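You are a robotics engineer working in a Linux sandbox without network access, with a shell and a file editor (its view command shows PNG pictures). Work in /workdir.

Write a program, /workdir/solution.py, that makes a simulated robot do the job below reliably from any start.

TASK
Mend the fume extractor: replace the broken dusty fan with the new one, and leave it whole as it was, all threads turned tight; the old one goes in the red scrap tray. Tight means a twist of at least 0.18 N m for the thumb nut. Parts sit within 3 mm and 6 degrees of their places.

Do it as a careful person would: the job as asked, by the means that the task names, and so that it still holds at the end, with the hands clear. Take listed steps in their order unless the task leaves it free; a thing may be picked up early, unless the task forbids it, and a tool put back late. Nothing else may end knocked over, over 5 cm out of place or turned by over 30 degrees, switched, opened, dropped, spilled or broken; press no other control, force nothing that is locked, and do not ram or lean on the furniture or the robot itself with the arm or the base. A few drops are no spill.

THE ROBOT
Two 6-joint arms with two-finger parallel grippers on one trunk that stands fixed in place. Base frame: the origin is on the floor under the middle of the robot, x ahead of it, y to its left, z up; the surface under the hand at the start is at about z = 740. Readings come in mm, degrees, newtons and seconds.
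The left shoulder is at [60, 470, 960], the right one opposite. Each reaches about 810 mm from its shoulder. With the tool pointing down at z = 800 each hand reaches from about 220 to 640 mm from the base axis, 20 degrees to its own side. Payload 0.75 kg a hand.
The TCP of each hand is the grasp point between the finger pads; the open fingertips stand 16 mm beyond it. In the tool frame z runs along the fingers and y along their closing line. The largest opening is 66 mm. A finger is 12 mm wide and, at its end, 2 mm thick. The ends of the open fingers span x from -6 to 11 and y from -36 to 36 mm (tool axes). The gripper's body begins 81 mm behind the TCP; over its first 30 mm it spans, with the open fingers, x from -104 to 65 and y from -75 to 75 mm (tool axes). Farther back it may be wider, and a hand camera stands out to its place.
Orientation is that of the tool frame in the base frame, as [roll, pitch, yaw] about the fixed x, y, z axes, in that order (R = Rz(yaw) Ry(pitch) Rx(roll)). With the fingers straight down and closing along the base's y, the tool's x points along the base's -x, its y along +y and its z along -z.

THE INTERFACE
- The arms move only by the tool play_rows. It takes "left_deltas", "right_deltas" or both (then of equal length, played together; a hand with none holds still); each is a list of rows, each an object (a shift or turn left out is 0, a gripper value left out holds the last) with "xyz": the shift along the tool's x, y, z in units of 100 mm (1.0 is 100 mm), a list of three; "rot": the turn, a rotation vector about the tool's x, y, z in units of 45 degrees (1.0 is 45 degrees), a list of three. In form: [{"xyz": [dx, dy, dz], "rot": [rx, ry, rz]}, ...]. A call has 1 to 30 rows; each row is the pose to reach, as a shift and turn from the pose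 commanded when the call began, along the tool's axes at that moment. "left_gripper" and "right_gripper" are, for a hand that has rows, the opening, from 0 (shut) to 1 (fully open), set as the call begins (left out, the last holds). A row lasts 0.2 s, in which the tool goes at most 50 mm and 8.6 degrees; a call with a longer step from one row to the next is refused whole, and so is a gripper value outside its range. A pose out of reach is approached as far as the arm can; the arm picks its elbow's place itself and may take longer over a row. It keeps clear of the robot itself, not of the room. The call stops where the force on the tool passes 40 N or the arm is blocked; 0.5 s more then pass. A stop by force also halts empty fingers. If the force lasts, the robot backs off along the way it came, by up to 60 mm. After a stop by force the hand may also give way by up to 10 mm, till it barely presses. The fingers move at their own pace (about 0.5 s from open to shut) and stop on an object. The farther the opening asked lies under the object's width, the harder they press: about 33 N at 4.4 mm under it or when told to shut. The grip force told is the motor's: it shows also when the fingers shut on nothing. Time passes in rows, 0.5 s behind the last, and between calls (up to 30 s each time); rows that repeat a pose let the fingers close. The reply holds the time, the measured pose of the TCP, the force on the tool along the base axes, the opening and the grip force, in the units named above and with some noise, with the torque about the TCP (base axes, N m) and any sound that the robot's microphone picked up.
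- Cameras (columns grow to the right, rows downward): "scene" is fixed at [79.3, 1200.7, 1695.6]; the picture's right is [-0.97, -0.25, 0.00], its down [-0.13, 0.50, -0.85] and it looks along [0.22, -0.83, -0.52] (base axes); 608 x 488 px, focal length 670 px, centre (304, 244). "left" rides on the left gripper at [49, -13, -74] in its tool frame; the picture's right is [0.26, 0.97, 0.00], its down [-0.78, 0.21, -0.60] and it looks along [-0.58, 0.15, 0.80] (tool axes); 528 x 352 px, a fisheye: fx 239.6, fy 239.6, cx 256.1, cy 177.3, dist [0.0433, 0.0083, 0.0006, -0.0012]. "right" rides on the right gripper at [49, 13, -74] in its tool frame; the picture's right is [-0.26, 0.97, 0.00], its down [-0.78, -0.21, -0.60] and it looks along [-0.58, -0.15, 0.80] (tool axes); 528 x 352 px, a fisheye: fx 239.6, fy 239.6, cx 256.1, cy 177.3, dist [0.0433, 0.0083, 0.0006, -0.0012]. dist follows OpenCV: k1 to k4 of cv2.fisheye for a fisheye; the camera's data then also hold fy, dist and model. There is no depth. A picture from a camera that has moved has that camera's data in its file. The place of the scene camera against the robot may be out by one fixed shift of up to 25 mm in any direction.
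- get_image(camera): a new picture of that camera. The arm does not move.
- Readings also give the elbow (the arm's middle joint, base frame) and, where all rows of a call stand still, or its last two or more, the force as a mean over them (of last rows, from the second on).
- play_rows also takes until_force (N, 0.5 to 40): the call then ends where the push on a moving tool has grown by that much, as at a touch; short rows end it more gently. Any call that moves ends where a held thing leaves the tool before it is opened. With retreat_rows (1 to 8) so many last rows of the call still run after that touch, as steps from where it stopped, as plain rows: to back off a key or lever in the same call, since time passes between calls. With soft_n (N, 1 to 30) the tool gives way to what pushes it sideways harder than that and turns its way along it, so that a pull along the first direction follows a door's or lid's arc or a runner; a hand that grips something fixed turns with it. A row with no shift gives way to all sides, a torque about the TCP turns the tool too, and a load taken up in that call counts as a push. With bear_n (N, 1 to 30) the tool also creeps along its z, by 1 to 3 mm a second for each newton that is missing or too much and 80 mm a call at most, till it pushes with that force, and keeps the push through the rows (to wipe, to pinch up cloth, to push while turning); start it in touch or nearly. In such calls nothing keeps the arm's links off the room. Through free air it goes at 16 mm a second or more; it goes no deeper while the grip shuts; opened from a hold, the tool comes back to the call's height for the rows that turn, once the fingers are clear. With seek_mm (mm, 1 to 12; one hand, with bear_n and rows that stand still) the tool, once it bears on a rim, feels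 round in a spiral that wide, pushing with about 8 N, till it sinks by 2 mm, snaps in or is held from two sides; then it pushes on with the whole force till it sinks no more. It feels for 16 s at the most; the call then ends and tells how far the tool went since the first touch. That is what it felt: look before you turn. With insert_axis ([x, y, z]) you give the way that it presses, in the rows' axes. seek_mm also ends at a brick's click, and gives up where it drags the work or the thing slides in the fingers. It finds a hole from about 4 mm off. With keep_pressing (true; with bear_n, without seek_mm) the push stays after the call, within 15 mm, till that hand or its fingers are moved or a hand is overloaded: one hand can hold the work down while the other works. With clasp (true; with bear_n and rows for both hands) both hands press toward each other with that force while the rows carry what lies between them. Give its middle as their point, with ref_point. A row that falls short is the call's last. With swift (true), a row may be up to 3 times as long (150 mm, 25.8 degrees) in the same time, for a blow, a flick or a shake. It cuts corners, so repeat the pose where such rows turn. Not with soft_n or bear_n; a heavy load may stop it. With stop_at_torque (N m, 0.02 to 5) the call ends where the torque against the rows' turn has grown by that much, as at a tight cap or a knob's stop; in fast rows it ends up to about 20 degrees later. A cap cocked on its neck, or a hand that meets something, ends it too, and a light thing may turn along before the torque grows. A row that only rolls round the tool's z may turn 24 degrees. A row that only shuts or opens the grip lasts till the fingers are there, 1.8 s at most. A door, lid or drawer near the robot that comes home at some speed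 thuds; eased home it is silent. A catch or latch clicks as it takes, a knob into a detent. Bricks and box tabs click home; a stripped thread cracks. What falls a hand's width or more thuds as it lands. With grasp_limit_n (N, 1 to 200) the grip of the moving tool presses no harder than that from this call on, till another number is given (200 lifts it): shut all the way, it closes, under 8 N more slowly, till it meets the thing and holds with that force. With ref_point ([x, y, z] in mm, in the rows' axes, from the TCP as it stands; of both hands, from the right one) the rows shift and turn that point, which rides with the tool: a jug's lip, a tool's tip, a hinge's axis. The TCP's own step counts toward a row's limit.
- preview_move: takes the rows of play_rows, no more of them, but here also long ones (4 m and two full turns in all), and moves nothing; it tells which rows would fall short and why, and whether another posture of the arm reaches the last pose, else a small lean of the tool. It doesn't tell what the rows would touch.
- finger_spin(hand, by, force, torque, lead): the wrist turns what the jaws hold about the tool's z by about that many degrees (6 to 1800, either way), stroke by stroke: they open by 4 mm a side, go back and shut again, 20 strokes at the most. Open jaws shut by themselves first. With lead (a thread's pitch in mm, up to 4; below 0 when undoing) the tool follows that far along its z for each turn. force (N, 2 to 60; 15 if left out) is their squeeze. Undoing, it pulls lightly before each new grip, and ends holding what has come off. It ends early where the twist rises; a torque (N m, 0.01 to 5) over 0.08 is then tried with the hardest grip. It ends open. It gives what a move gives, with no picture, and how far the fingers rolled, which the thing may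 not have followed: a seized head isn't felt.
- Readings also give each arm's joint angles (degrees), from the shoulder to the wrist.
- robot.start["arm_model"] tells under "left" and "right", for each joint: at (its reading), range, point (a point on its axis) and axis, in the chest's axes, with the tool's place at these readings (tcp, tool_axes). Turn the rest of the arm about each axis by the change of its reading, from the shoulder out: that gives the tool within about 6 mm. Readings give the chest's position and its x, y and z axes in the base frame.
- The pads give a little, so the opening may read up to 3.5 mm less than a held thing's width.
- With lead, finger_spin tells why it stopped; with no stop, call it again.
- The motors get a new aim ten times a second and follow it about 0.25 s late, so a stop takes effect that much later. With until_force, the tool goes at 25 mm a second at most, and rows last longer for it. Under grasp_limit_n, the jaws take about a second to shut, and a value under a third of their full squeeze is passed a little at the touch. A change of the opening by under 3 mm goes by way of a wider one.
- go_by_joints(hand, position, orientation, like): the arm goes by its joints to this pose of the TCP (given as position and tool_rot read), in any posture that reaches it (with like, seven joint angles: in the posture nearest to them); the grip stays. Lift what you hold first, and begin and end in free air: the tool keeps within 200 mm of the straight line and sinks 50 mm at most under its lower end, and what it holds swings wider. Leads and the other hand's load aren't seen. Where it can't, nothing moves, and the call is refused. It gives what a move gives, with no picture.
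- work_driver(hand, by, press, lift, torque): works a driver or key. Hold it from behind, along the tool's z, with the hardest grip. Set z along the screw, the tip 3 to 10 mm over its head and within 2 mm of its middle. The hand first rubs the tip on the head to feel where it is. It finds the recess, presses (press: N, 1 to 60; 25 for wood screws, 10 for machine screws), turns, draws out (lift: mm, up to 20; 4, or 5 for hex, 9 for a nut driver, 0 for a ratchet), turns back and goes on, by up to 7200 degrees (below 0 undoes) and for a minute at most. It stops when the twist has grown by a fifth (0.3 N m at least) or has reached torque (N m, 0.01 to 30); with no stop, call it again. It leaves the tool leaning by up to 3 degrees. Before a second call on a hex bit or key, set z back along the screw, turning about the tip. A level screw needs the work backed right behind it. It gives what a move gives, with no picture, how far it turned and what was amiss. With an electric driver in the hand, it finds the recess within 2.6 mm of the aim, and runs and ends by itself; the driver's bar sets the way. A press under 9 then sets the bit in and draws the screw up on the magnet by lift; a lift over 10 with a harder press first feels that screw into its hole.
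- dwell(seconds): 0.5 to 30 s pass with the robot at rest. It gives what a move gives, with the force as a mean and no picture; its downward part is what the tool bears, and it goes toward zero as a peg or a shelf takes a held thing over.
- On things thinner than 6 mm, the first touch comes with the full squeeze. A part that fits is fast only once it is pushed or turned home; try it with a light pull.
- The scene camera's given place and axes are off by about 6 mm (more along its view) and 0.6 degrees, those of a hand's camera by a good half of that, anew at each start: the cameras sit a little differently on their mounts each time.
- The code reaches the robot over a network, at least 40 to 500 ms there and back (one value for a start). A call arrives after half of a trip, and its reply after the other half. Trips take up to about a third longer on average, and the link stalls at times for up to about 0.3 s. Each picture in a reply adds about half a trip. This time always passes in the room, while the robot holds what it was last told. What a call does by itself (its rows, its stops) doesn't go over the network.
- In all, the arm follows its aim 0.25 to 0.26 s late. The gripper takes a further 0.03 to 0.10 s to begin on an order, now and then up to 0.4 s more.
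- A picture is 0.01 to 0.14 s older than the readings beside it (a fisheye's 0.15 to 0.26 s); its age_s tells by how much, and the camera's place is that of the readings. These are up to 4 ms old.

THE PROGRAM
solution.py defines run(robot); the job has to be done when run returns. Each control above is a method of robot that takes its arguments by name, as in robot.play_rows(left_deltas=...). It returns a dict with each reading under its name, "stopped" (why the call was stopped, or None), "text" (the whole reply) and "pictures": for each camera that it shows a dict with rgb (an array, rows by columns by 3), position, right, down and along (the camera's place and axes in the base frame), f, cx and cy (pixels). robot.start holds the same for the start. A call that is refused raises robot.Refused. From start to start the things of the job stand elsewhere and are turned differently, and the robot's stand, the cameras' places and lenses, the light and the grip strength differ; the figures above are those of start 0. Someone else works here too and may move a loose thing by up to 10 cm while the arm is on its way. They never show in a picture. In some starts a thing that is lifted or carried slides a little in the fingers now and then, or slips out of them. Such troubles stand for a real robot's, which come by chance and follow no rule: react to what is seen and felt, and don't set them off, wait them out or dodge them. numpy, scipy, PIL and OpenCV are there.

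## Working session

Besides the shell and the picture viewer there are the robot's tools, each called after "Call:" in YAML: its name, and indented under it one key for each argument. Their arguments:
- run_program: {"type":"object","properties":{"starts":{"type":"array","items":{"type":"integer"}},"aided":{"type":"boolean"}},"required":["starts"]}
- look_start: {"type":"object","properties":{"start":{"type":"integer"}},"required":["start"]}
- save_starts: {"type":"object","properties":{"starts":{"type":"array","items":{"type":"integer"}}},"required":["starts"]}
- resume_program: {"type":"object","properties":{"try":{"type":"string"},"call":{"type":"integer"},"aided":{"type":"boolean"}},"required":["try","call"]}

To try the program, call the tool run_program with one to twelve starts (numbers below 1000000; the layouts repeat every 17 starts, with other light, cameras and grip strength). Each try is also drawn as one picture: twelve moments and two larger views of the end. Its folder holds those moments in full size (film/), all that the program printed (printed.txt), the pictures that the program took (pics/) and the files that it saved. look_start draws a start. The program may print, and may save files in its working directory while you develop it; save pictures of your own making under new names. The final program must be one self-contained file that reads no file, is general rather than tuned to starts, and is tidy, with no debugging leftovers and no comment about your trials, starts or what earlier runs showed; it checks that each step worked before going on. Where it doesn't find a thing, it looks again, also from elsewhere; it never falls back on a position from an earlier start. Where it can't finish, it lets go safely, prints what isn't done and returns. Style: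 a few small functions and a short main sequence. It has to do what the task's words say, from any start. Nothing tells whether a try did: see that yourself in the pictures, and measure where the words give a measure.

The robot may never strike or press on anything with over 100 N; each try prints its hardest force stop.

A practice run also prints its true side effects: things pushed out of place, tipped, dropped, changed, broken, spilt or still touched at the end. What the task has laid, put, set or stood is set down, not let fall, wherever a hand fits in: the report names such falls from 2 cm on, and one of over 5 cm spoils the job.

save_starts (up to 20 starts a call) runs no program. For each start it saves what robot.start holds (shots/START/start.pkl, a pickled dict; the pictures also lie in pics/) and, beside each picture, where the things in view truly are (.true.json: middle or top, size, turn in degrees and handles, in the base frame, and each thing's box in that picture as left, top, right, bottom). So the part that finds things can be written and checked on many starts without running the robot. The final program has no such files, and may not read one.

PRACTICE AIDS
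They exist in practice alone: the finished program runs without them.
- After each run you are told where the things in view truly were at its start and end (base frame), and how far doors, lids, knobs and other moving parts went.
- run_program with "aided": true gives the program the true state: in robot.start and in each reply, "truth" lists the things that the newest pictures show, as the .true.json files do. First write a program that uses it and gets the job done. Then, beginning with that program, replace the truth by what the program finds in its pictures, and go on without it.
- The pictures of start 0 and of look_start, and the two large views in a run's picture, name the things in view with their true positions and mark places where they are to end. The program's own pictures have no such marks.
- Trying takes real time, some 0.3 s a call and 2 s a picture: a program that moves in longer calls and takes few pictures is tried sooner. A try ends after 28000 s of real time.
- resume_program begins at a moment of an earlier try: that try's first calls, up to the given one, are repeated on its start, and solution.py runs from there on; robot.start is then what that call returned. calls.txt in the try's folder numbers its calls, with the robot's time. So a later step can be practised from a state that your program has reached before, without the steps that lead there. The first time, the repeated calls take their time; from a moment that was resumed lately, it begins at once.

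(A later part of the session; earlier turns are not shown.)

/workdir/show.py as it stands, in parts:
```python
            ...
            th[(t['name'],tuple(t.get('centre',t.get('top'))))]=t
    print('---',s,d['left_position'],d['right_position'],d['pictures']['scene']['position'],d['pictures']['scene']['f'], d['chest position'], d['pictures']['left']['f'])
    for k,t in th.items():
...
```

View /workdir/pics/a.png

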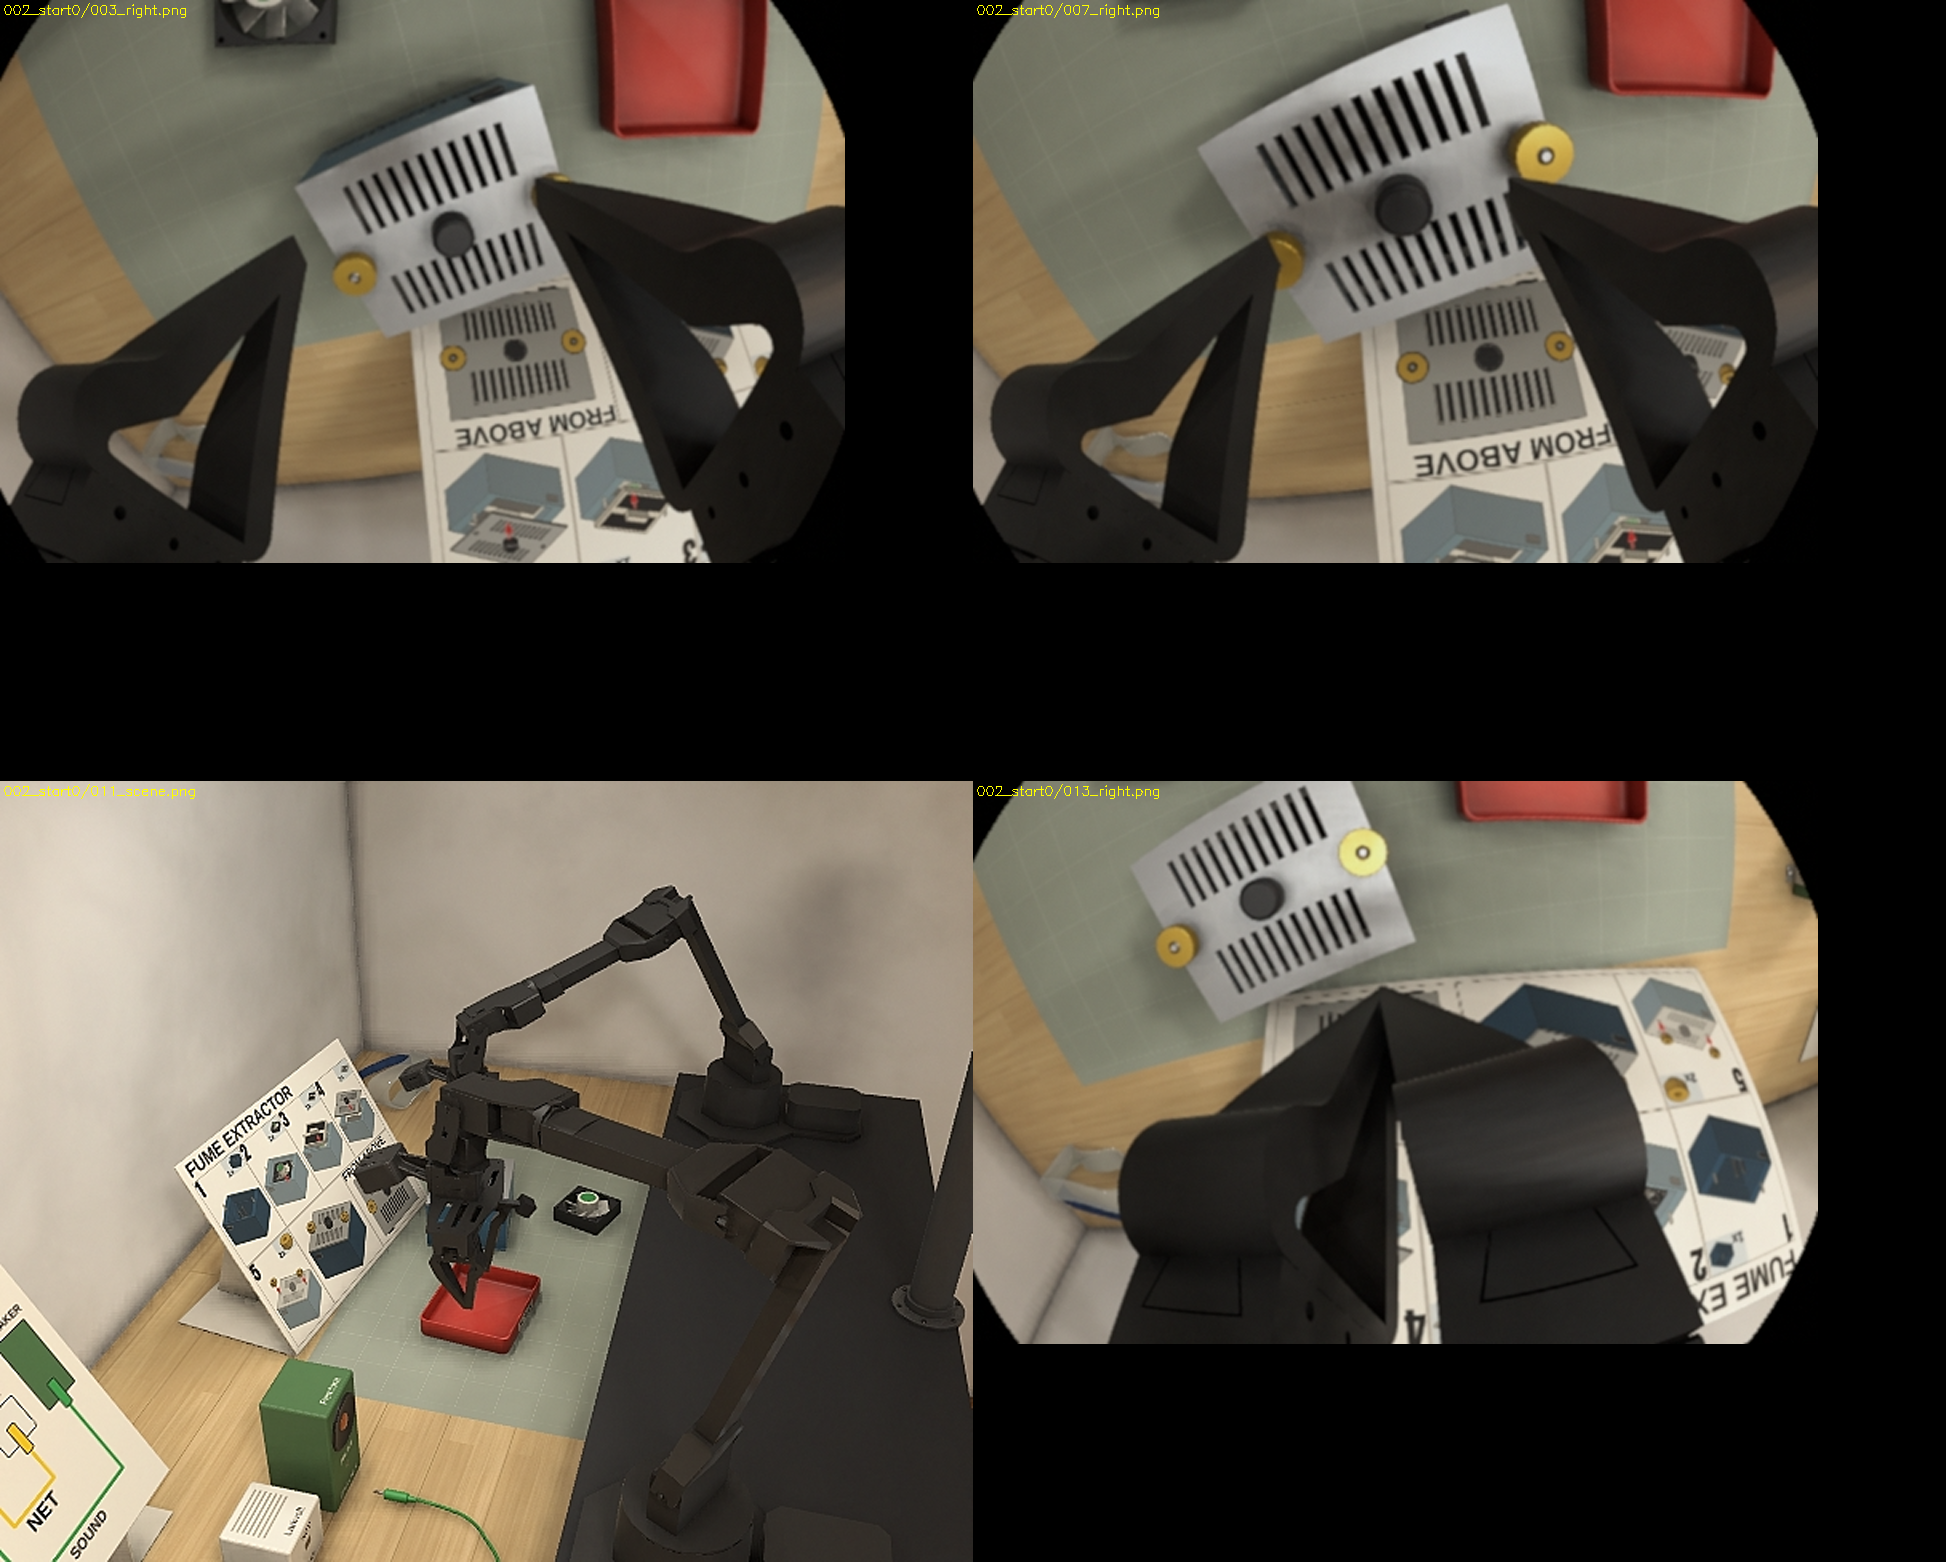

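View /workdir/runs/002_start0/film.png

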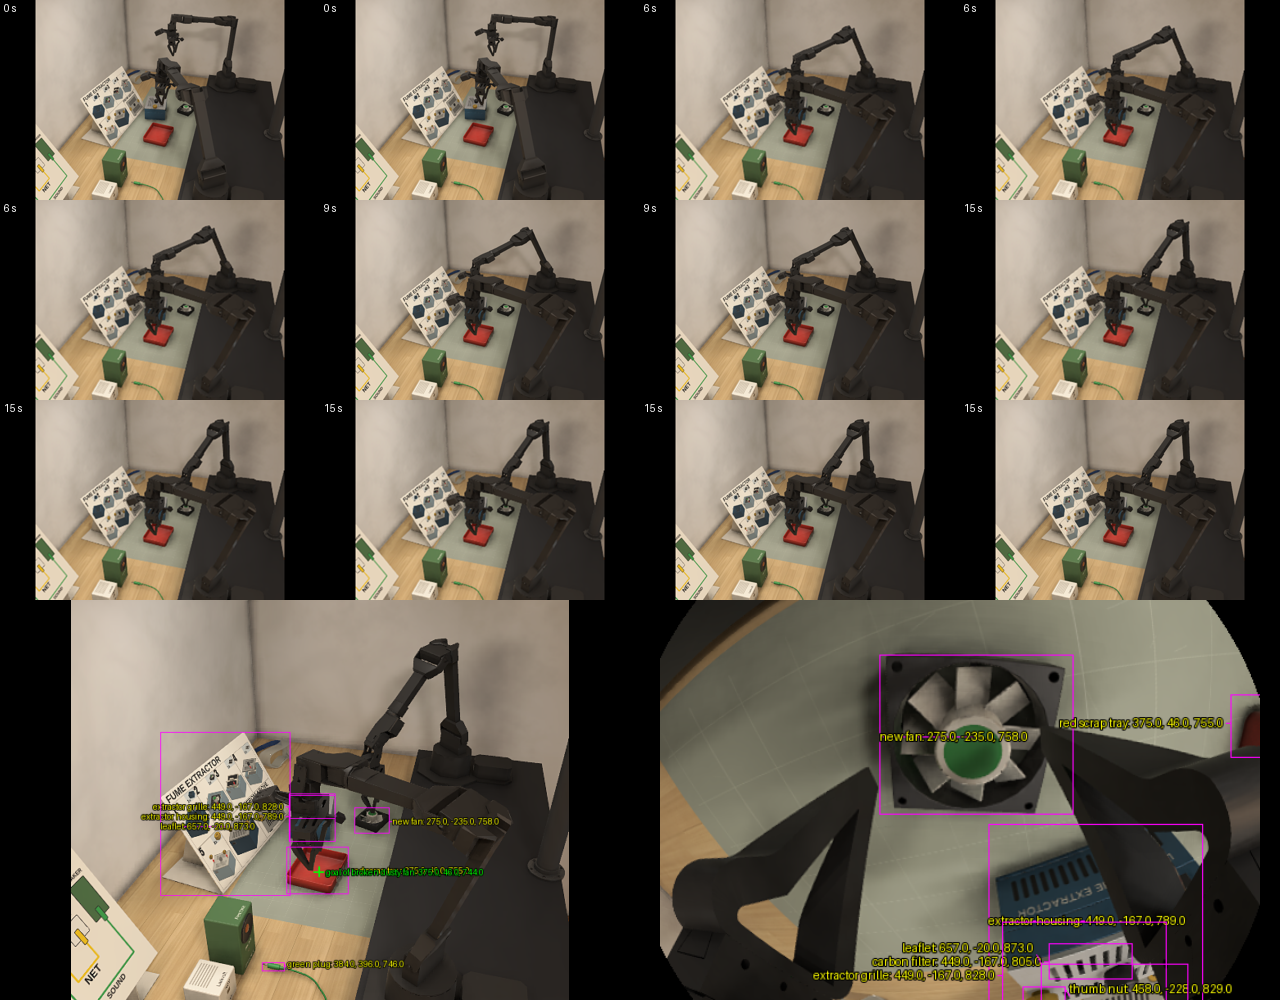

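```bash
cd /workdir; mkdir -p dev; cat > dev/geo.py <<'E'
import numpy as np, cv2, json, pickle
from scipy.spatial.transform import Rotation as Rot
def load(path):
    d=json.load(open(path.replace('.png','.json')))
    d['rgb']=cv2.imread(path)[...,::-1].copy()
    return d
def T_of(R,p):
    T=np.eye(4);T[:3,:3]=R;T[:3,3]=p;return T
def camT(pic):
    R=np.array([pic['right'],pic['down'],pic['along']],float).T
    u,_,v=np.linalg.svd(R)
    return T_of(u@v,pic['position'])
def flat(x,y,z,yaw): return T_of(Rot.from_euler('z',yaw,degrees=True).as_matrix(),[x,y,z])
def ap(T,P): return np.asarray(P,float)@T[:3,:3].T+T[:3,3]
def proj(pic,P):
    P=np.asarray(P,float)
    if 'dist' in pic:
        r=np.hypot(P[...,0],P[...,1])+1e-9; t=np.arctan2(r,P[...,2]);k=pic['dist'];t2=t*t
        s=t*(1+t2*(k[0]+t2*(k[1]+t2*(k[2]+t2*k[3]))))/r
    else: s=1/P[...,2]
    return np.stack([pic['cx']+pic['f']*s*P[...,0],pic['cy']+pic.get('fy',pic['f'])*s*P[...,1]],-1)
def rays(pic,uv):
    uv=np.asarray(uv,float)
    x=(uv[...,0]-pic['cx'])/pic['f'];y=(uv[...,1]-pic['cy'])/pic.get('fy',pic['f'])
    if 'dist' in pic:
        rd=np.hypot(x,y)+1e-9;t=rd.copy();k=pic['dist']
        for _ in range(8):
            t2=t*t;t=rd/(1+t2*(k[0]+t2*(k[1]+t2*(k[2]+t2*k[3]))))
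        return np.stack([x/rd*np.sin(t),y/rd*np.sin(t),np.cos(t)],-1)
    d=np.stack([x,y,np.ones_like(x)],-1);return d/np.linalg.norm(d,axis=-1,keepdims=True)
def rect(pic,Tco,z,half,res):
    g=np.arange(-half,half+1e-6,res);X,Y=np.meshgrid(g,-g)
    uv=proj(pic,ap(Tco,np.stack([X,Y,np.full_like(X,z)],-1))).astype(np.float32)
    return cv2.remap(pic['rgb'],uv[...,0],uv[...,1],cv2.INTER_CUBIC)
def expT(v): return T_of(Rot.from_rotvec(v[3:]).as_matrix(),v[:3])
def pnp(pic,P,uv,T0):
    from scipy.optimize import least_squares
    s=least_squares(lambda v:(proj(pic,ap(T0@expT(v),P))-uv).ravel(),np.zeros(6))
    return T0@expT(s.x),np.abs(s.fun).max()
def grid(im,half,res,step=10):
    im=im.copy()
    for v in range(-int(half//step)*step,int(half)+1,step):
        c=int(round((v+half)/res))
        ov=im.copy();cv2.line(ov,(c,0),(c,im.shape[0]),(255,0,255),1);cv2.line(ov,(0,c),(im.shape[1],c),(255,0,255),1)
        im=cv2.addWeighted(im,.7,ov,.3,0)
        cv2.putText(im,str(v),(c+1,10),0,.35,(255,255,0),1);cv2.putText(im,str(-v),(0,c-1),0,.35,(255,255,0),1)
    return im
E
cat > dev/m1.py <<'E'
from geo import *
pic=load('../runs/002_start0/pics/007_right.png')
uv=(np.array([[1198,148],[1508,4],[1325,343]])-[973,0])/1.6
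pic2=load('../runs/002_start0/pics/003_right.png')
uv2=np.array([[295,186],[534,85],[385,336]])/1.6
W=flat(449,-167,821,-81)
for p,u in((pic,uv),(pic2,uv2)):
    T0=np.linalg.inv(camT(p))@W
    print(proj(p,ap(T0,[[71,-61,0],[-71,-61,0],[71,61,0]])),u)
    T,e=pnp(p,np.array([[71,-61,0],[-71,-61,0],[71,61,0]]),u,T0)
    C=W@np.linalg.inv(T);print(C[:3,3]-camT(p)[:3,3],Rot.from_matrix(C[:3,:3]@camT(p)[:3,:3].T).as_rotvec(degrees=True))
    if p is pic: cv2.imwrite('../pics/a.png',grid(rect(p,T,0,85,0.17),85,.17)[...,::-1])
E
cd dev; python3 m1.py
```

```text
[[138.4564771   84.94382656]
 [337.15024031  -7.39268636]
 [219.62623844 206.4441924 ]] [[140.625  92.5  ]
 [334.375   2.5  ]
 [220.    214.375]]
[ 1.66709251 -2.77045928  3.5868957 ] [ 1.46415676  2.63332508 -0.0560888 ]
[[178.66104894 110.52872125]
 [333.13039264  45.6316903 ]
 [238.06978606 204.94793714]] [[184.375 116.25 ]
 [333.75   53.125]
 [240.625 210.   ]]
[ -7.47585129 -42.52924132   4.80802874] [10.13144104 -0.15930369  1.86025898]
```

View /workdir/pics/a.png

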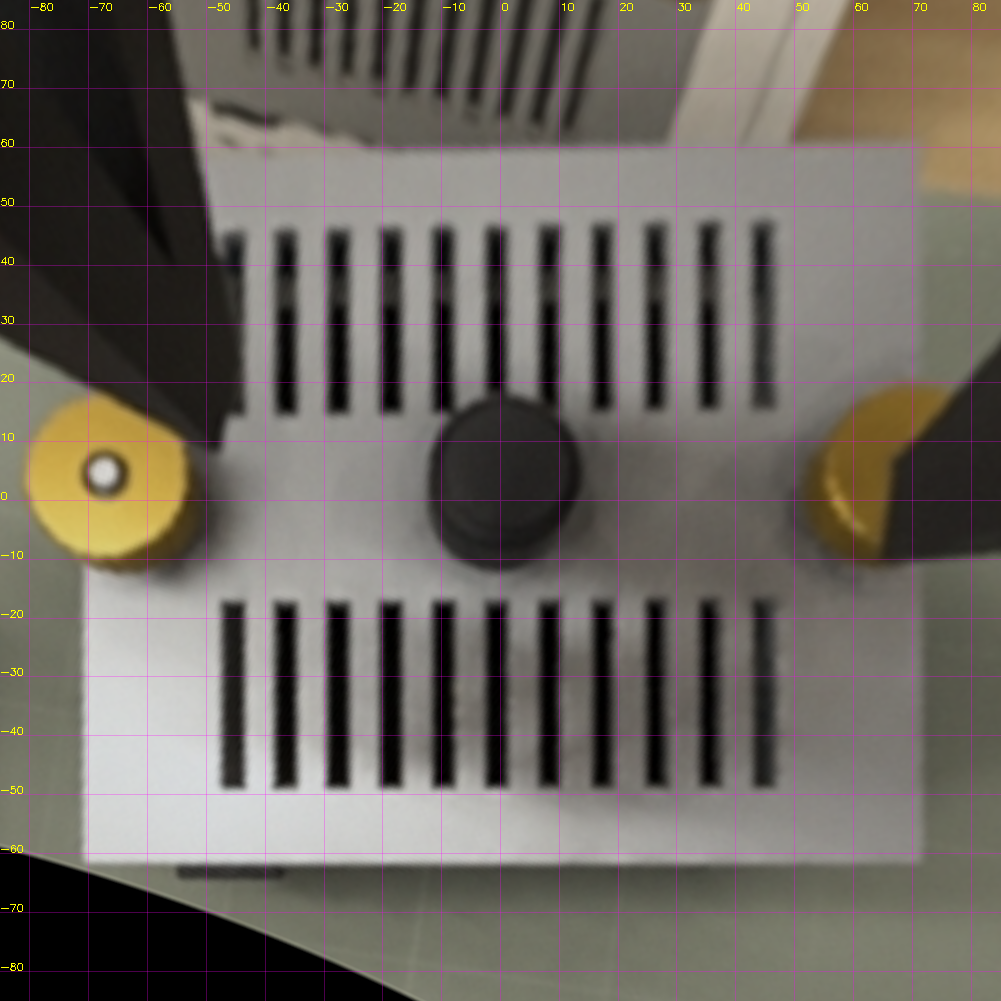

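```bash
cd /workdir; cat > solution.py <<'E'
import numpy as np, time, pickle
from scipy.spatial.transform import Rotation as Rot
LOG=[]
def run(robot):
    s=robot.start
    H=[t for t in s['truth'] if t['name']=='extractor housing'][0]
    hx,hy=H['centre'][:2]
    robot.go_by_joints(hand='left',position=[300,420,1050],orientation=[180,0,180])
    def shot(tag):
        r=robot.dwell(seconds=0.5)
        p=robot.get_image(camera='right')
        LOG.append((tag,r,p['pictures']['right'],H))
    rng=np.random.default_rng(1)
    for yaw in (0,45,90,-45,-90):
        for back,z in ((0,900),(-50,900),(30,900),(0,960),(0,870)):
            c,sn=np.cos(np.radians(yaw)),np.sin(np.radians(yaw))
            p=[hx+c*(15-back),hy+sn*(15-back),z]
            try: robot.go_by_joints(hand='right',position=p,orientation=[180,0,180+yaw])
            except robot.Refused as e: print('ref',p,yaw,e); continue
            shot((p,yaw))
    robot.go_by_joints(hand='right',position=[hx,hy,900],orientation=[180,0,180])
    for g in (1,.75,.5,.25,0,1):
        robot.play_rows(right_deltas=[{'xyz':[0,0,0]}]*4,right_gripper=g); shot(('grip',g))
    def pr(t,r): print(t,r['right_position'],r['right_tool_rot'],r['right_force'],r['right_joint angles'],r['time_s'])
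    for ax in range(3):
        for sg in (1,-1):
            for i in range(8):
                d=[0,0,0];d[ax]=0.015*sg
                r=robot.play_rows(right_deltas=[{'xyz':d}]*2);pr((ax,sg),r)
                if i%2:shot(('step',ax,sg,i))
    pickle.dump(LOG,open('log.pkl','wb'))
E
```

```text
(no output)
```

Call:
run_program:
  starts: [0,1,5]
  aided: true

```text
start 0: the program ran to its end; ended at 153 s after 191 calls; force stops 0; side effects: none; picture: runs/003_start0/film.png
truly, at the start (base frame, mm): extractor housing middle [449.0, -167.0, 789.0], turned -81.0 degrees; new fan middle [275.0, -235.0, 758.0], turned 161.0 degrees; carbon filter middle [449.0, -167.0, 805.0], turned -81.0 degrees; extractor grille middle [449.0, -167.0, 828.0], turned -81.0 degrees; thumb nut middle [439.0, -105.0, 829.0], turned -81.0 degrees; thumb nut middle [458.0, -228.0, 829.0], turned -81.0 degrees; scrap top [375.0, 46.0, 744.0], turned -95.0 degrees; red scrap tray middle [375.0, 46.0, 755.0], turned -95.0 degrees; leaflet middle [657.0, -20.0, 873.0], turned -97.0 degrees; green plug middle [384.0, 396.0, 746.0], turned -90.0 degrees
truly, at the end (base frame, mm): extractor housing middle [449.0, -167.0, 789.0], turned -81.0 degrees; new fan middle [275.0, -235.0, 758.0], turned 161.0 degrees; carbon filter middle [449.0, -167.0, 805.0], turned -81.0 degrees; extractor grille middle [449.0, -167.0, 828.0], turned -81.0 degrees; thumb nut middle [439.0, -105.0, 829.0], turned -81.0 degrees; thumb nut middle [458.0, -228.0, 829.0], turned -81.0 degrees; scrap top [375.0, 46.0, 744.0], turned -95.0 degrees; leaflet middle [657.0, -20.0, 873.0], turned -97.0 degrees; red scrap tray middle [375.0, 46.0, 755.0], turned -95.0 degrees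; green plug middle [384.0, 396.0, 746.0], turned -90.0 degrees; yellow plug middle [384.0, 510.0, 746.0], turned -90.0 degrees
, 74.0, -0.1, 74.1, 38.9] 119.6
(1, -1) [447.0, -161.7, 890.9] [-179.1, -0.9, 179.8] [2.5, 2.6, 1.2] [38.6, 32.9, 0.0, 74.4, -0.1, 74.0, 38.7] 120.6
(1, -1) [446.7, -163.0, 889.5] [-179.1, -1.0, 179.9] [2.1, 2.1, 1.3] [38.5, 32.9, 0.0, 74.7, -0.1, 73.9, 38.6] 122.7
(1, -1) [446.3, -164.0, 888.1] [-178.9, -1.2, 179.9] [3.4, 3.1, 0.3] [38.4, 32.9, 0.0, 74.9, -0.1, 73.8, 38.5] 123.8
(1, -1) [446.5, -166.5, 886.4] [-178.8, -1.3, 179.9] [3.6, 3.5, 0.9] [38.2, 32.8, 0.0, 75.4, -0.1, 73.6, 38.3] 125.9
(1, -1) [447.2, -167.2, 886.3] [-178.8, -1.3, 179.9] [4.2, 3.2, 0.0] [38.1, 32.8, 0.0, 75.4, -0.1, 73.6, 38.1] 126.8
(2, 1) [446.8, -167.7, 884.7] [-178.9, -1.3, 179.9] [5.0, 3.3, 0.5] [38.1, 32.8, 0.0, 75.8, -0.1, 73.2, 38.1] 128.9
(2, 1) [446.7, -167.6, 884.4] [-178.9, -1.2, 179.9] [4.1, 3.1, 0.5] [38.0, 32.8, 0.0, 75.9, -0.1, 73.0, 38.1] 129.9
(2, 1) [447.1, -167.8, 883.5] [-179.0, -1.2, 179.9] [3.4, 2.6, 1.0] [38.0, 32.8, 0.0, 76.0, -0.1, 72.8, 38.1] 132.0
(2, 1) [447.4, -167.7, 883.3] [-179.1, -1.1, 179.9] [3.8, 3.1, 0.5] [38.0, 32.8, 0.0, 76.1, -0.1, 72.6, 38.1] 133.0
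(2, 1) [447.1, -167.9, 882.2] [-179.1, -1.0, 179.9] [2.8, 3.1, 0.8] [38.0, 32.8, 0.0, 76.3, -0.1, 72.3, 38.1] 135.1
(2, 1) [447.1, -167.9, 881.6] [-179.1, -1.0, 179.9] [2.4, 2.4, 1.0] [38.0, 32.8, 0.0, 76.5, -0.1, 72.1, 38.1] 136.1
(2, 1) [446.9, -168.1, 881.2] [-179.1, -1.0, 179.9] [1.8, 1.2, -0.1] [38.0, 32.8, 0.0, 76.6, -0.1, 72.1, 38.1] 138.3
(2, 1) [447.6, -167.5, 880.9] [-179.3, -0.8, 179.9] [1.7, 1.5, 1.4] [38.0, 32.8, 0.0, 76.6, -0.1, 71.7, 38.1] 139.2
(2, -1) [447.4, -167.7, 880.5] [-179.3, -0.8, 179.9] [0.4, 0.8, 1.2] [38.0, 32.8, 0.0, 76.7, -0.1, 71.7, 38.1] 141.4
(2, -1) [447.4, -167.8, 880.4] [-179.2, -0.8, 179.9] [0.2, -0.9, -0.6] [38.0, 32.8, 0.0, 76.7, -0.1, 71.7, 38.1] 142.3
(2, -1) [446.8, -168.0, 880.2] [-179.1, -1.0, 179.9] [-1.6, -1.6, -1.5] [38.0, 32.8, 0.0, 76.7, -0.1, 71.9, 38.1] 144.4
(2, -1) [446.4, -168.3, 880.4] [-179.0, -1.1, 179.9] [-0.5, 0.1, 0.1] [38.0, 32.8, 0.0, 76.7, -0.1, 72.0, 38.0] 145.4
(2, -1) [445.8, -169.2, 880.4] [-178.9, -1.3, 179.9] [-2.5, -0.8, -1.2] [38.0, 32.8, 0.0, 76.7, -0.1, 72.4, 38.0] 147.5
(2, -1) [445.5, -169.5, 880.6] [-178.8, -1.4, 179.9] [-1.1, -1.1, -0.9] [38.0, 32.8, 0.0, 76.6, -0.1, 72.5, 38.0] 148.5
(2, -1) [444.9, -170.1, 881.4] [-178.6, -1.6, 179.9] [-2.8, -2.0, -1.8] [38.0, 32.7, 0.0, 76.6, -0.1, 72.9, 38.0] 150.6
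(2, -1) [444.7, -170.3, 881.8] [-178.5, -1.7, 179.9] [-2.3, -1.9, -1.9] [38.0, 32.7, 0.0, 76.5, -0.1, 73.1, 38.0] 151.6

start 1: the program ran to its end; ended at 189 s after 191 calls; force stops 0; side effects: none; picture: runs/003_start1/film.png
truly, at the start (base frame, mm): extractor housing middle [323.0, -176.0, 789.0], turned -64.0 degrees; new fan middle [471.0, -381.0, 758.0], turned 13.0 degrees; carbon filter middle [323.0, -176.0, 805.0], turned -64.0 degrees; extractor grille middle [323.0, -176.0, 828.0], turned -64.0 degrees; thumb nut middle [296.0, -120.0, 829.0], turned -64.0 degrees; thumb nut middle [350.0, -232.0, 829.0], turned -64.0 degrees; scrap top [408.0, 173.0, 744.0], turned -68.0 degrees; red scrap tray middle [408.0, 173.0, 755.0], turned -68.0 degrees; leaflet middle [643.0, -118.0, 873.0], turned -90.0 degrees; green plug middle [384.0, 396.0, 746.0], turned -90.0 degrees
truly, at the end (base frame, mm): extractor housing middle [323.0, -176.0, 789.0], turned -64.0 degrees; new fan middle [471.0, -381.0, 758.0], turned 13.0 degrees; carbon filter middle [323.0, -176.0, 805.0], turned -64.0 degrees; extractor grille middle [323.0, -176.0, 828.0], turned -64.0 degrees; thumb nut middle [296.0, -120.0, 829.0], turned -64.0 degrees; thumb nut middle [350.0, -232.0, 829.0], turned -64.0 degrees; scrap top [408.0, 173.0, 744.0], turned -68.0 degrees; green plug middle [384.0, 396.0, 746.0], turned -90.0 degrees; yellow plug middle [384.0, 510.0, 746.0], turned -90.0 degrees; leaflet middle [643.0, -118.0, 873.0], turned -90.0 degrees; red scrap tray middle [408.0, 173.0, 755.0], turned -68.0 degrees
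1, -1) [321.3, -171.1, 892.9] [-179.0, -0.7, 179.9] [1.2, 1.5, 1.3] [48.9, 15.3, 0.0, 102.7, -0.1, 63.2, 48.9] 148.8
(1, -1) [321.0, -172.0, 892.2] [-178.9, -0.8, 180.0] [2.1, 1.8, 1.1] [48.8, 15.3, 0.0, 102.9, -0.1, 63.1, 48.8] 151.6
(1, -1) [321.0, -173.5, 890.7] [-178.8, -0.9, 180.0] [1.0, 3.1, -0.7] [48.7, 15.3, 0.0, 103.3, -0.1, 63.0, 48.7] 152.7
(1, -1) [320.4, -175.2, 889.6] [-178.7, -1.1, -180.0] [3.4, 2.2, 0.9] [48.6, 15.2, 0.0, 103.6, -0.1, 62.9, 48.6] 155.5
(1, -1) [320.1, -176.8, 888.9] [-178.5, -1.2, 180.0] [2.2, 3.5, -0.5] [48.5, 15.2, 0.0, 103.8, -0.1, 62.9, 48.4] 156.6
(2, 1) [320.5, -177.0, 888.7] [-178.6, -1.1, -180.0] [2.4, 3.3, 0.6] [48.4, 15.2, 0.0, 103.9, -0.1, 62.7, 48.4] 159.3
(2, 1) [320.7, -177.1, 888.0] [-178.7, -1.0, -180.0] [1.5, 2.0, 1.0] [48.4, 15.2, 0.0, 104.1, -0.1, 62.4, 48.4] 160.4
(2, 1) [320.9, -177.2, 887.5] [-178.9, -0.9, -180.0] [2.3, 2.2, -0.1] [48.4, 15.1, 0.0, 104.2, -0.1, 62.1, 48.4] 163.2
(2, 1) [321.3, -176.8, 887.4] [-179.0, -0.8, -180.0] [1.9, 2.9, 0.0] [48.3, 15.1, 0.0, 104.2, -0.1, 61.9, 48.4] 164.4
(2, 1) [321.5, -176.8, 886.6] [-179.1, -0.7, -180.0] [1.9, 1.6, 0.4] [48.3, 15.1, 0.0, 104.4, -0.1, 61.7, 48.3] 167.1
(2, 1) [321.3, -176.8, 885.7] [-179.2, -0.6, -180.0] [0.5, 1.6, 1.4] [48.3, 15.1, 0.0, 104.6, -0.1, 61.4, 48.3] 168.2
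(2, 1) [321.4, -177.2, 884.9] [-179.2, -0.5, -180.0] [0.5, 2.6, 1.5] [48.3, 15.1, 0.0, 104.8, -0.1, 61.1, 48.3] 170.9
(2, 1) [321.8, -176.9, 884.5] [-179.4, -0.4, 180.0] [1.6, 1.6, 1.6] [48.3, 15.1, 0.0, 104.8, -0.1, 60.8, 48.3] 172.1
(2, -1) [321.4, -177.0, 883.8] [-179.3, -0.5, 180.0] [0.0, 0.0, 0.7] [48.3, 15.1, 0.0, 104.9, -0.1, 60.8, 48.3] 174.8
(2, -1) [321.0, -177.4, 884.1] [-179.2, -0.5, 180.0] [-0.6, -0.5, 0.0] [48.3, 15.1, 0.0, 104.9, -0.1, 60.9, 48.3] 175.9
(2, -1) [320.5, -178.6, 884.0] [-179.0, -0.8, 179.9] [-1.2, -1.1, -2.1] [48.3, 15.1, 0.0, 104.9, -0.1, 61.3, 48.3] 178.8
(2, -1) [320.3, -178.9, 884.2] [-178.9, -0.9, 179.9] [-1.0, -1.7, -0.8] [48.3, 15.1, 0.0, 104.9, -0.1, 61.5, 48.3] 179.9
(2, -1) [320.3, -179.0, 884.9] [-178.8, -1.0, 179.9] [-0.9, -0.1, -0.9] [48.2, 15.1, 0.0, 104.8, -0.1, 61.7, 48.3] 182.7
(2, -1) [320.0, -179.4, 885.2] [-178.6, -1.1, 179.9] [-0.1, -2.0, -1.6] [48.2, 15.1, 0.0, 104.7, -0.1, 61.9, 48.3] 183.9
(2, -1) [319.7, -179.7, 885.8] [-178.5, -1.2, 179.9] [-0.4, -1.2, -2.7] [48.2, 15.1, 0.0, 104.6, -0.1, 62.2, 48.3] 186.6
(2, -1) [319.4, -179.9, 886.5] [-178.4, -1.3, 179.9] [-0.7, -1.2, -3.0] [48.2, 15.1, 0.0, 104.5, -0.1, 62.5, 48.3] 187.7

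start 5: the program ran to its end; ended at 188 s after 191 calls; force stops 0; side effects: none; picture: runs/003_start5/film.png
truly, at the start (base frame, mm): extractor housing middle [439.0, -120.0, 789.0], turned -66.0 degrees; new fan middle [413.0, -284.0, 758.0], turned -67.0 degrees; carbon filter middle [439.0, -120.0, 805.0], turned -66.0 degrees; extractor grille middle [439.0, -120.0, 828.0], turned -66.0 degrees; thumb nut middle [414.0, -63.0, 829.0], turned -66.0 degrees; thumb nut middle [465.0, -176.0, 829.0], turned -66.0 degrees; scrap top [384.0, 115.0, 744.0], turned -106.0 degrees; red scrap tray middle [384.0, 115.0, 755.0], turned -106.0 degrees
truly, at the end (base frame, mm): extractor housing middle [439.0, -120.0, 789.0], turned -66.0 degrees; new fan middle [413.0, -284.0, 758.0], turned -67.0 degrees; carbon filter middle [439.0, -120.0, 805.0], turned -66.0 degrees; extractor grille middle [439.0, -120.0, 828.0], turned -66.0 degrees; thumb nut middle [414.0, -63.0, 829.0], turned -66.0 degrees; thumb nut middle [465.0, -176.0, 829.0], turned -66.0 degrees; scrap top [384.0, 115.0, 744.0], turned -106.0 degrees; leaflet middle [705.0, -178.0, 873.0], turned -94.0 degrees; red scrap tray middle [384.0, 115.0, 755.0], turned -106.0 degrees; yellow plug middle [434.0, 460.0, 746.0], turned -90.0 degrees; green plug middle [434.0, 346.0, 746.0], turned -90.0 degrees
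 1.5] [43.5, 38.0, 0.0, 65.5, 0.1, 77.7, 43.4] 147.1
(1, -1) [436.4, -114.2, 887.5] [-179.1, -1.0, 180.0] [3.2, 2.9, 1.0] [43.4, 38.0, 0.0, 66.0, 0.1, 77.4, 43.3] 148.2
(1, -1) [436.3, -116.3, 885.6] [-178.9, -1.2, -180.0] [4.6, 3.7, 1.3] [43.2, 38.0, 0.0, 66.4, 0.1, 77.3, 43.2] 150.9
(1, -1) [436.1, -117.3, 884.3] [-178.8, -1.3, 179.9] [3.6, 4.1, 1.2] [43.1, 38.0, 0.0, 66.7, 0.1, 77.1, 43.1] 152.0
(1, -1) [435.5, -119.1, 882.8] [-178.7, -1.5, 179.9] [4.0, 4.8, 0.6] [43.0, 37.9, 0.0, 67.0, 0.1, 77.0, 43.0] 154.7
(1, -1) [436.1, -121.1, 881.3] [-178.6, -1.6, 179.9] [5.1, 4.2, 0.7] [42.8, 37.9, 0.0, 67.4, 0.1, 76.9, 42.8] 155.8
(2, 1) [436.4, -121.0, 880.7] [-178.7, -1.5, 179.9] [4.9, 4.0, 0.1] [42.8, 37.9, 0.0, 67.6, 0.1, 76.6, 42.8] 158.4
(2, 1) [436.8, -120.8, 880.5] [-178.8, -1.4, 179.9] [4.8, 4.3, 1.1] [42.8, 37.9, 0.0, 67.7, 0.1, 76.4, 42.8] 159.6
(2, 1) [436.4, -121.4, 879.6] [-178.7, -1.4, 179.9] [2.6, 2.5, 0.8] [42.8, 37.8, 0.0, 67.9, 0.1, 76.2, 42.8] 162.2
(2, 1) [436.8, -121.0, 879.5] [-178.9, -1.3, 179.9] [3.4, 2.5, 1.1] [42.8, 37.8, 0.0, 67.9, 0.1, 76.0, 42.8] 163.3
(2, 1) [436.5, -121.2, 878.2] [-178.9, -1.3, 179.9] [1.6, 2.3, -0.3] [42.8, 37.8, 0.0, 68.2, 0.1, 75.7, 42.8] 166.0
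(2, 1) [437.0, -120.9, 878.1] [-179.0, -1.2, 179.9] [3.3, 3.3, 0.9] [42.8, 37.8, 0.0, 68.3, 0.1, 75.5, 42.8] 167.2
(2, 1) [436.8, -121.5, 876.7] [-179.0, -1.2, 179.9] [3.9, 2.9, 1.6] [42.8, 37.8, 0.0, 68.6, 0.1, 75.3, 42.8] 169.8
(2, 1) [437.3, -121.2, 876.5] [-179.1, -1.0, 179.9] [2.7, 2.5, 1.4] [42.8, 37.7, 0.0, 68.6, 0.1, 75.0, 42.8] 170.9
(2, -1) [437.1, -121.5, 876.3] [-179.1, -1.1, 179.9] [1.8, 2.3, 0.4] [42.7, 37.7, 0.0, 68.7, 0.1, 75.0, 42.8] 173.6
(2, -1) [437.0, -121.6, 876.3] [-179.1, -1.1, 179.9] [1.9, 2.2, -1.0] [42.7, 37.7, 0.0, 68.7, 0.1, 75.0, 42.8] 174.7
(2, -1) [436.2, -122.5, 876.0] [-178.9, -1.3, 179.8] [-0.4, -0.3, -1.4] [42.7, 37.7, 0.0, 68.8, 0.1, 75.2, 42.8] 177.4
(2, -1) [436.1, -122.6, 876.2] [-178.9, -1.3, 179.8] [1.1, 0.1, -0.5] [42.7, 37.7, 0.0, 68.7, 0.1, 75.3, 42.8] 178.5
(2, -1) [435.7, -123.0, 876.7] [-178.7, -1.5, 179.8] [-2.0, -2.5, -1.5] [42.7, 37.7, 0.0, 68.7, 0.1, 75.6, 42.8] 181.2
(2, -1) [435.2, -123.5, 877.6] [-178.6, -1.6, 179.8] [-2.8, -2.5, -1.5] [42.7, 37.7, 0.0, 68.6, 0.1, 76.0, 42.8] 182.3
(2, -1) [435.2, -123.6, 878.9] [-178.5, -1.6, 179.8] [-2.8, -2.6, -1.8] [42.7, 37.6, 0.0, 68.4, 0.1, 76.2, 42.8] 185.2
(2, -1) [434.9, -123.7, 879.3] [-178.5, -1.7, 179.8] [-1.8, -1.5, -1.7] [42.7, 37.6, 0.0, 68.4, 0.1, 76.4, 42.8] 186.3
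```

```bash
cd /workdir; ls runs runs/*_start1; cat runs/*3_start0/printed.txt
```

```text
runs:
002_start0
003_start0
003_start1
003_start5

runs/003_start1:
calls.txt
film
film.png
log.pkl
pics
printed.txt
solution.py
(0, 1) [447.1, -168.7, 891.4] [-179.2, -0.8, 179.9] [2.2, 2.3, 1.4] [37.9, 31.9, 0.0, 76.0, -0.1, 73.3, 38.0] 79.5
(0, 1) [446.0, -168.7, 890.3] [-179.1, -1.0, 179.9] [3.5, 2.5, 0.7] [38.0, 31.9, 0.0, 76.2, -0.1, 73.2, 38.0] 80.5
(0, 1) [444.2, -169.3, 888.2] [-178.9, -1.2, 179.9] [4.5, 3.4, 0.7] [38.1, 31.9, 0.0, 76.7, -0.1, 73.1, 38.1] 82.6
(0, 1) [443.0, -168.5, 887.6] [-178.9, -1.2, 179.9] [4.2, 2.6, 1.9] [38.2, 31.9, 0.0, 76.8, -0.1, 73.0, 38.3] 83.5
(0, 1) [441.0, -169.4, 884.9] [-178.7, -1.5, 179.9] [4.4, 3.5, 0.3] [38.3, 31.9, 0.0, 77.4, -0.1, 72.8, 38.4] 85.7
(0, 1) [439.6, -169.3, 883.5] [-178.6, -1.6, 179.9] [4.8, 3.2, 0.6] [38.4, 31.8, 0.0, 77.7, -0.1, 72.7, 38.5] 86.6
(0, 1) [437.0, -170.1, 880.8] [-178.4, -1.9, 179.9] [5.9, 3.8, 0.3] [38.5, 31.8, 0.0, 78.3, -0.1, 72.4, 38.6] 88.7
(0, 1) [435.3, -169.6, 879.9] [-178.3, -1.9, 179.8] [4.8, 4.6, -0.5] [38.7, 31.8, 0.0, 78.6, -0.1, 72.3, 38.8] 89.7
(0, -1) [435.1, -169.7, 880.1] [-178.3, -1.9, 179.9] [3.6, 2.4, -0.6] [38.7, 31.7, 0.0, 78.7, -0.1, 72.2, 38.8] 91.8
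(0, -1) [435.2, -169.6, 880.3] [-178.4, -1.9, 179.8] [-0.7, 0.1, -2.2] [38.7, 31.7, 0.0, 78.6, -0.1, 72.2, 38.8] 92.8
(0, -1) [436.3, -169.8, 881.1] [-178.4, -1.8, 179.8] [-2.1, -2.4, -1.9] [38.6, 31.6, 0.0, 78.5, -0.1, 72.3, 38.7] 94.9
(0, -1) [438.2, -169.9, 883.0] [-178.6, -1.6, 179.8] [-3.1, -1.3, -2.6] [38.5, 31.6, 0.0, 78.2, -0.1, 72.4, 38.6] 95.8
(0, -1) [440.2, -168.5, 886.0] [-178.8, -1.3, 179.9] [-4.3, -2.3, -1.1] [38.4, 31.6, 0.0, 77.6, -0.1, 72.6, 38.6] 98.1
(0, -1) [441.1, -168.4, 886.9] [-178.9, -1.2, 179.9] [-4.4, -2.1, -1.3] [38.4, 31.6, 0.0, 77.4, -0.1, 72.7, 38.5] 99.1
(0, -1) [443.4, -168.5, 889.5] [-179.1, -1.0, 179.9] [-3.9, -3.0, -0.9] [38.2, 31.6, 0.0, 76.8, -0.1, 72.9, 38.3] 101.2
(0, -1) [445.1, -168.6, 891.3] [-179.2, -0.9, 179.9] [-5.2, -4.2, -0.8] [38.1, 31.6, 0.0, 76.5, -0.1, 73.1, 38.1] 102.1
(1, 1) [446.6, -167.5, 892.9] [-179.4, -0.6, 179.9] [-5.4, -4.5, -0.6] [38.1, 31.7, 0.0, 76.1, -0.1, 73.2, 38.1] 104.3
(1, 1) [447.0, -167.0, 893.9] [-179.4, -0.6, 179.9] [-4.7, -4.5, -0.2] [38.1, 31.8, 0.0, 75.8, -0.1, 73.4, 38.1] 105.2
(1, 1) [446.9, -165.5, 893.2] [-179.4, -0.6, 179.9] [-5.6, -3.8, -0.9] [38.2, 31.9, 0.0, 75.5, -0.1, 73.4, 38.3] 107.3
(1, 1) [446.8, -164.3, 894.1] [-179.4, -0.6, 179.9] [-5.6, -5.2, -0.9] [38.4, 32.0, 0.0, 75.3, -0.1, 73.6, 38.4] 108.3
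(1, 1) [446.8, -162.8, 893.8] [-179.4, -0.6, 179.9] [-4.8, -5.3, -1.4] [38.5, 32.2, 0.0, 75.0, -0.1, 73.7, 38.6] 110.4
(1, 1) [447.3, -161.1, 893.2] [-179.4, -0.7, 179.9] [-4.4, -4.6, -0.3] [38.6, 32.6, 0.0, 74.4, -0.1, 74.0, 38.7] 111.4
(1, 1) [447.0, -160.1, 892.7] [-179.3, -0.7, 179.9] [-5.0, -4.7, -0.7] [38.7, 32.7, 0.0, 74.2, -0.1, 74.0, 38.8] 113.5
(1, 1) [446.6, -158.4, 893.3] [-179.4, -0.7, 179.9] [-5.2, -5.0, -0.4] [38.9, 32.8, 0.0, 74.0, -0.1, 74.1, 39.0] 114.5
(1, -1) [446.8, -158.1, 893.5] [-179.4, -0.6, 179.9] [-4.1, -3.5, -0.4] [38.9, 32.8, 0.0, 73.9, -0.1, 74.1, 39.0] 116.6
(1, -1) [446.8, -158.1, 893.4] [-179.4, -0.6, 179.9] [0.8, 1.0, 1.7] [38.9, 32.9, 0.0, 73.9, -0.1, 74.1, 39.0] 117.5
(1, -1) [447.6, -159.4, 893.0] [-179.4, -0.7, 179.8] [1.0, 0.4, 0.7] [38.7, 32.9, 0.0, 74.0, -0.1, 74.1, 38.9] 119.6
(1, -1) [447.0, -161.7, 890.9] [-179.1, -0.9, 179.8] [2.5, 2.6, 1.2] [38.6, 32.9, 0.0, 74.4, -0.1, 74.0, 38.7] 120.6
(1, -1) [446.7, -163.0, 889.5] [-179.1, -1.0, 179.9] [2.1, 2.1, 1.3] [38.5, 32.9, 0.0, 74.7, -0.1, 73.9, 38.6] 122.7
(1, -1) [446.3, -164.0, 888.1] [-178.9, -1.2, 179.9] [3.4, 3.1, 0.3] [38.4, 32.9, 0.0, 74.9, -0.1, 73.8, 38.5] 123.8
(1, -1) [446.5, -166.5, 886.4] [-178.8, -1.3, 179.9] [3.6, 3.5, 0.9] [38.2, 32.8, 0.0, 75.4, -0.1, 73.6, 38.3] 125.9
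(1, -1) [447.2, -167.2, 886.3] [-178.8, -1.3, 179.9] [4.2, 3.2, 0.0] [38.1, 32.8, 0.0, 75.4, -0.1, 73.6, 38.1] 126.8
(2, 1) [446.8, -167.7, 884.7] [-178.9, -1.3, 179.9] [5.0, 3.3, 0.5] [38.1, 32.8, 0.0, 75.8, -0.1, 73.2, 38.1] 128.9
(2, 1) [446.7, -167.6, 884.4] [-178.9, -1.2, 179.9] [4.1, 3.1, 0.5] [38.0, 32.8, 0.0, 75.9, -0.1, 73.0, 38.1] 129.9
(2, 1) [447.1, -167.8, 883.5] [-179.0, -1.2, 179.9] [3.4, 2.6, 1.0] [38.0, 32.8, 0.0, 76.0, -0.1, 72.8, 38.1] 132.0
(2, 1) [447.4, -167.7, 883.3] [-179.1, -1.1, 179.9] [3.8, 3.1, 0.5] [38.0, 32.8, 0.0, 76.1, -0.1, 72.6, 38.1] 133.0
(2, 1) [447.1, -167.9, 882.2] [-179.1, -1.0, 179.9] [2.8, 3.1, 0.8] [38.0, 32.8, 0.0, 76.3, -0.1, 72.3, 38.1] 135.1
(2, 1) [447.1, -167.9, 881.6] [-179.1, -1.0, 179.9] [2.4, 2.4, 1.0] [38.0, 32.8, 0.0, 76.5, -0.1, 72.1, 38.1] 136.1
(2, 1) [446.9, -168.1, 881.2] [-179.1, -1.0, 179.9] [1.8, 1.2, -0.1] [38.0, 32.8, 0.0, 76.6, -0.1, 72.1, 38.1] 138.3
(2, 1) [447.6, -167.5, 880.9] [-179.3, -0.8, 179.9] [1.7, 1.5, 1.4] [38.0, 32.8, 0.0, 76.6, -0.1, 71.7, 38.1] 139.2
(2, -1) [447.4, -167.7, 880.5] [-179.3, -0.8, 179.9] [0.4, 0.8, 1.2] [38.0, 32.8, 0.0, 76.7, -0.1, 71.7, 38.1] 141.4
(2, -1) [447.4, -167.8, 880.4] [-179.2, -0.8, 179.9] [0.2, -0.9, -0.6] [38.0, 32.8, 0.0, 76.7, -0.1, 71.7, 38.1] 142.3
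(2, -1) [446.8, -168.0, 880.2] [-179.1, -1.0, 179.9] [-1.6, -1.6, -1.5] [38.0, 32.8, 0.0, 76.7, -0.1, 71.9, 38.1] 144.4
(2, -1) [446.4, -168.3, 880.4] [-179.0, -1.1, 179.9] [-0.5, 0.1, 0.1] [38.0, 32.8, 0.0, 76.7, -0.1, 72.0, 38.0] 145.4
(2, -1) [445.8, -169.2, 880.4] [-178.9, -1.3, 179.9] [-2.5, -0.8, -1.2] [38.0, 32.8, 0.0, 76.7, -0.1, 72.4, 38.0] 147.5
(2, -1) [445.5, -169.5, 880.6] [-178.8, -1.4, 179.9] [-1.1, -1.1, -0.9] [38.0, 32.8, 0.0, 76.6, -0.1, 72.5, 38.0] 148.5
(2, -1) [444.9, -170.1, 881.4] [-178.6, -1.6, 179.9] [-2.8, -2.0, -1.8] [38.0, 32.7, 0.0, 76.6, -0.1, 72.9, 38.0] 150.6
(2, -1) [444.7, -170.3, 881.8] [-178.5, -1.7, 179.9] [-2.3, -1.9, -1.9] [38.0, 32.7, 0.0, 76.5, -0.1, 73.1, 38.0] 151.6
```

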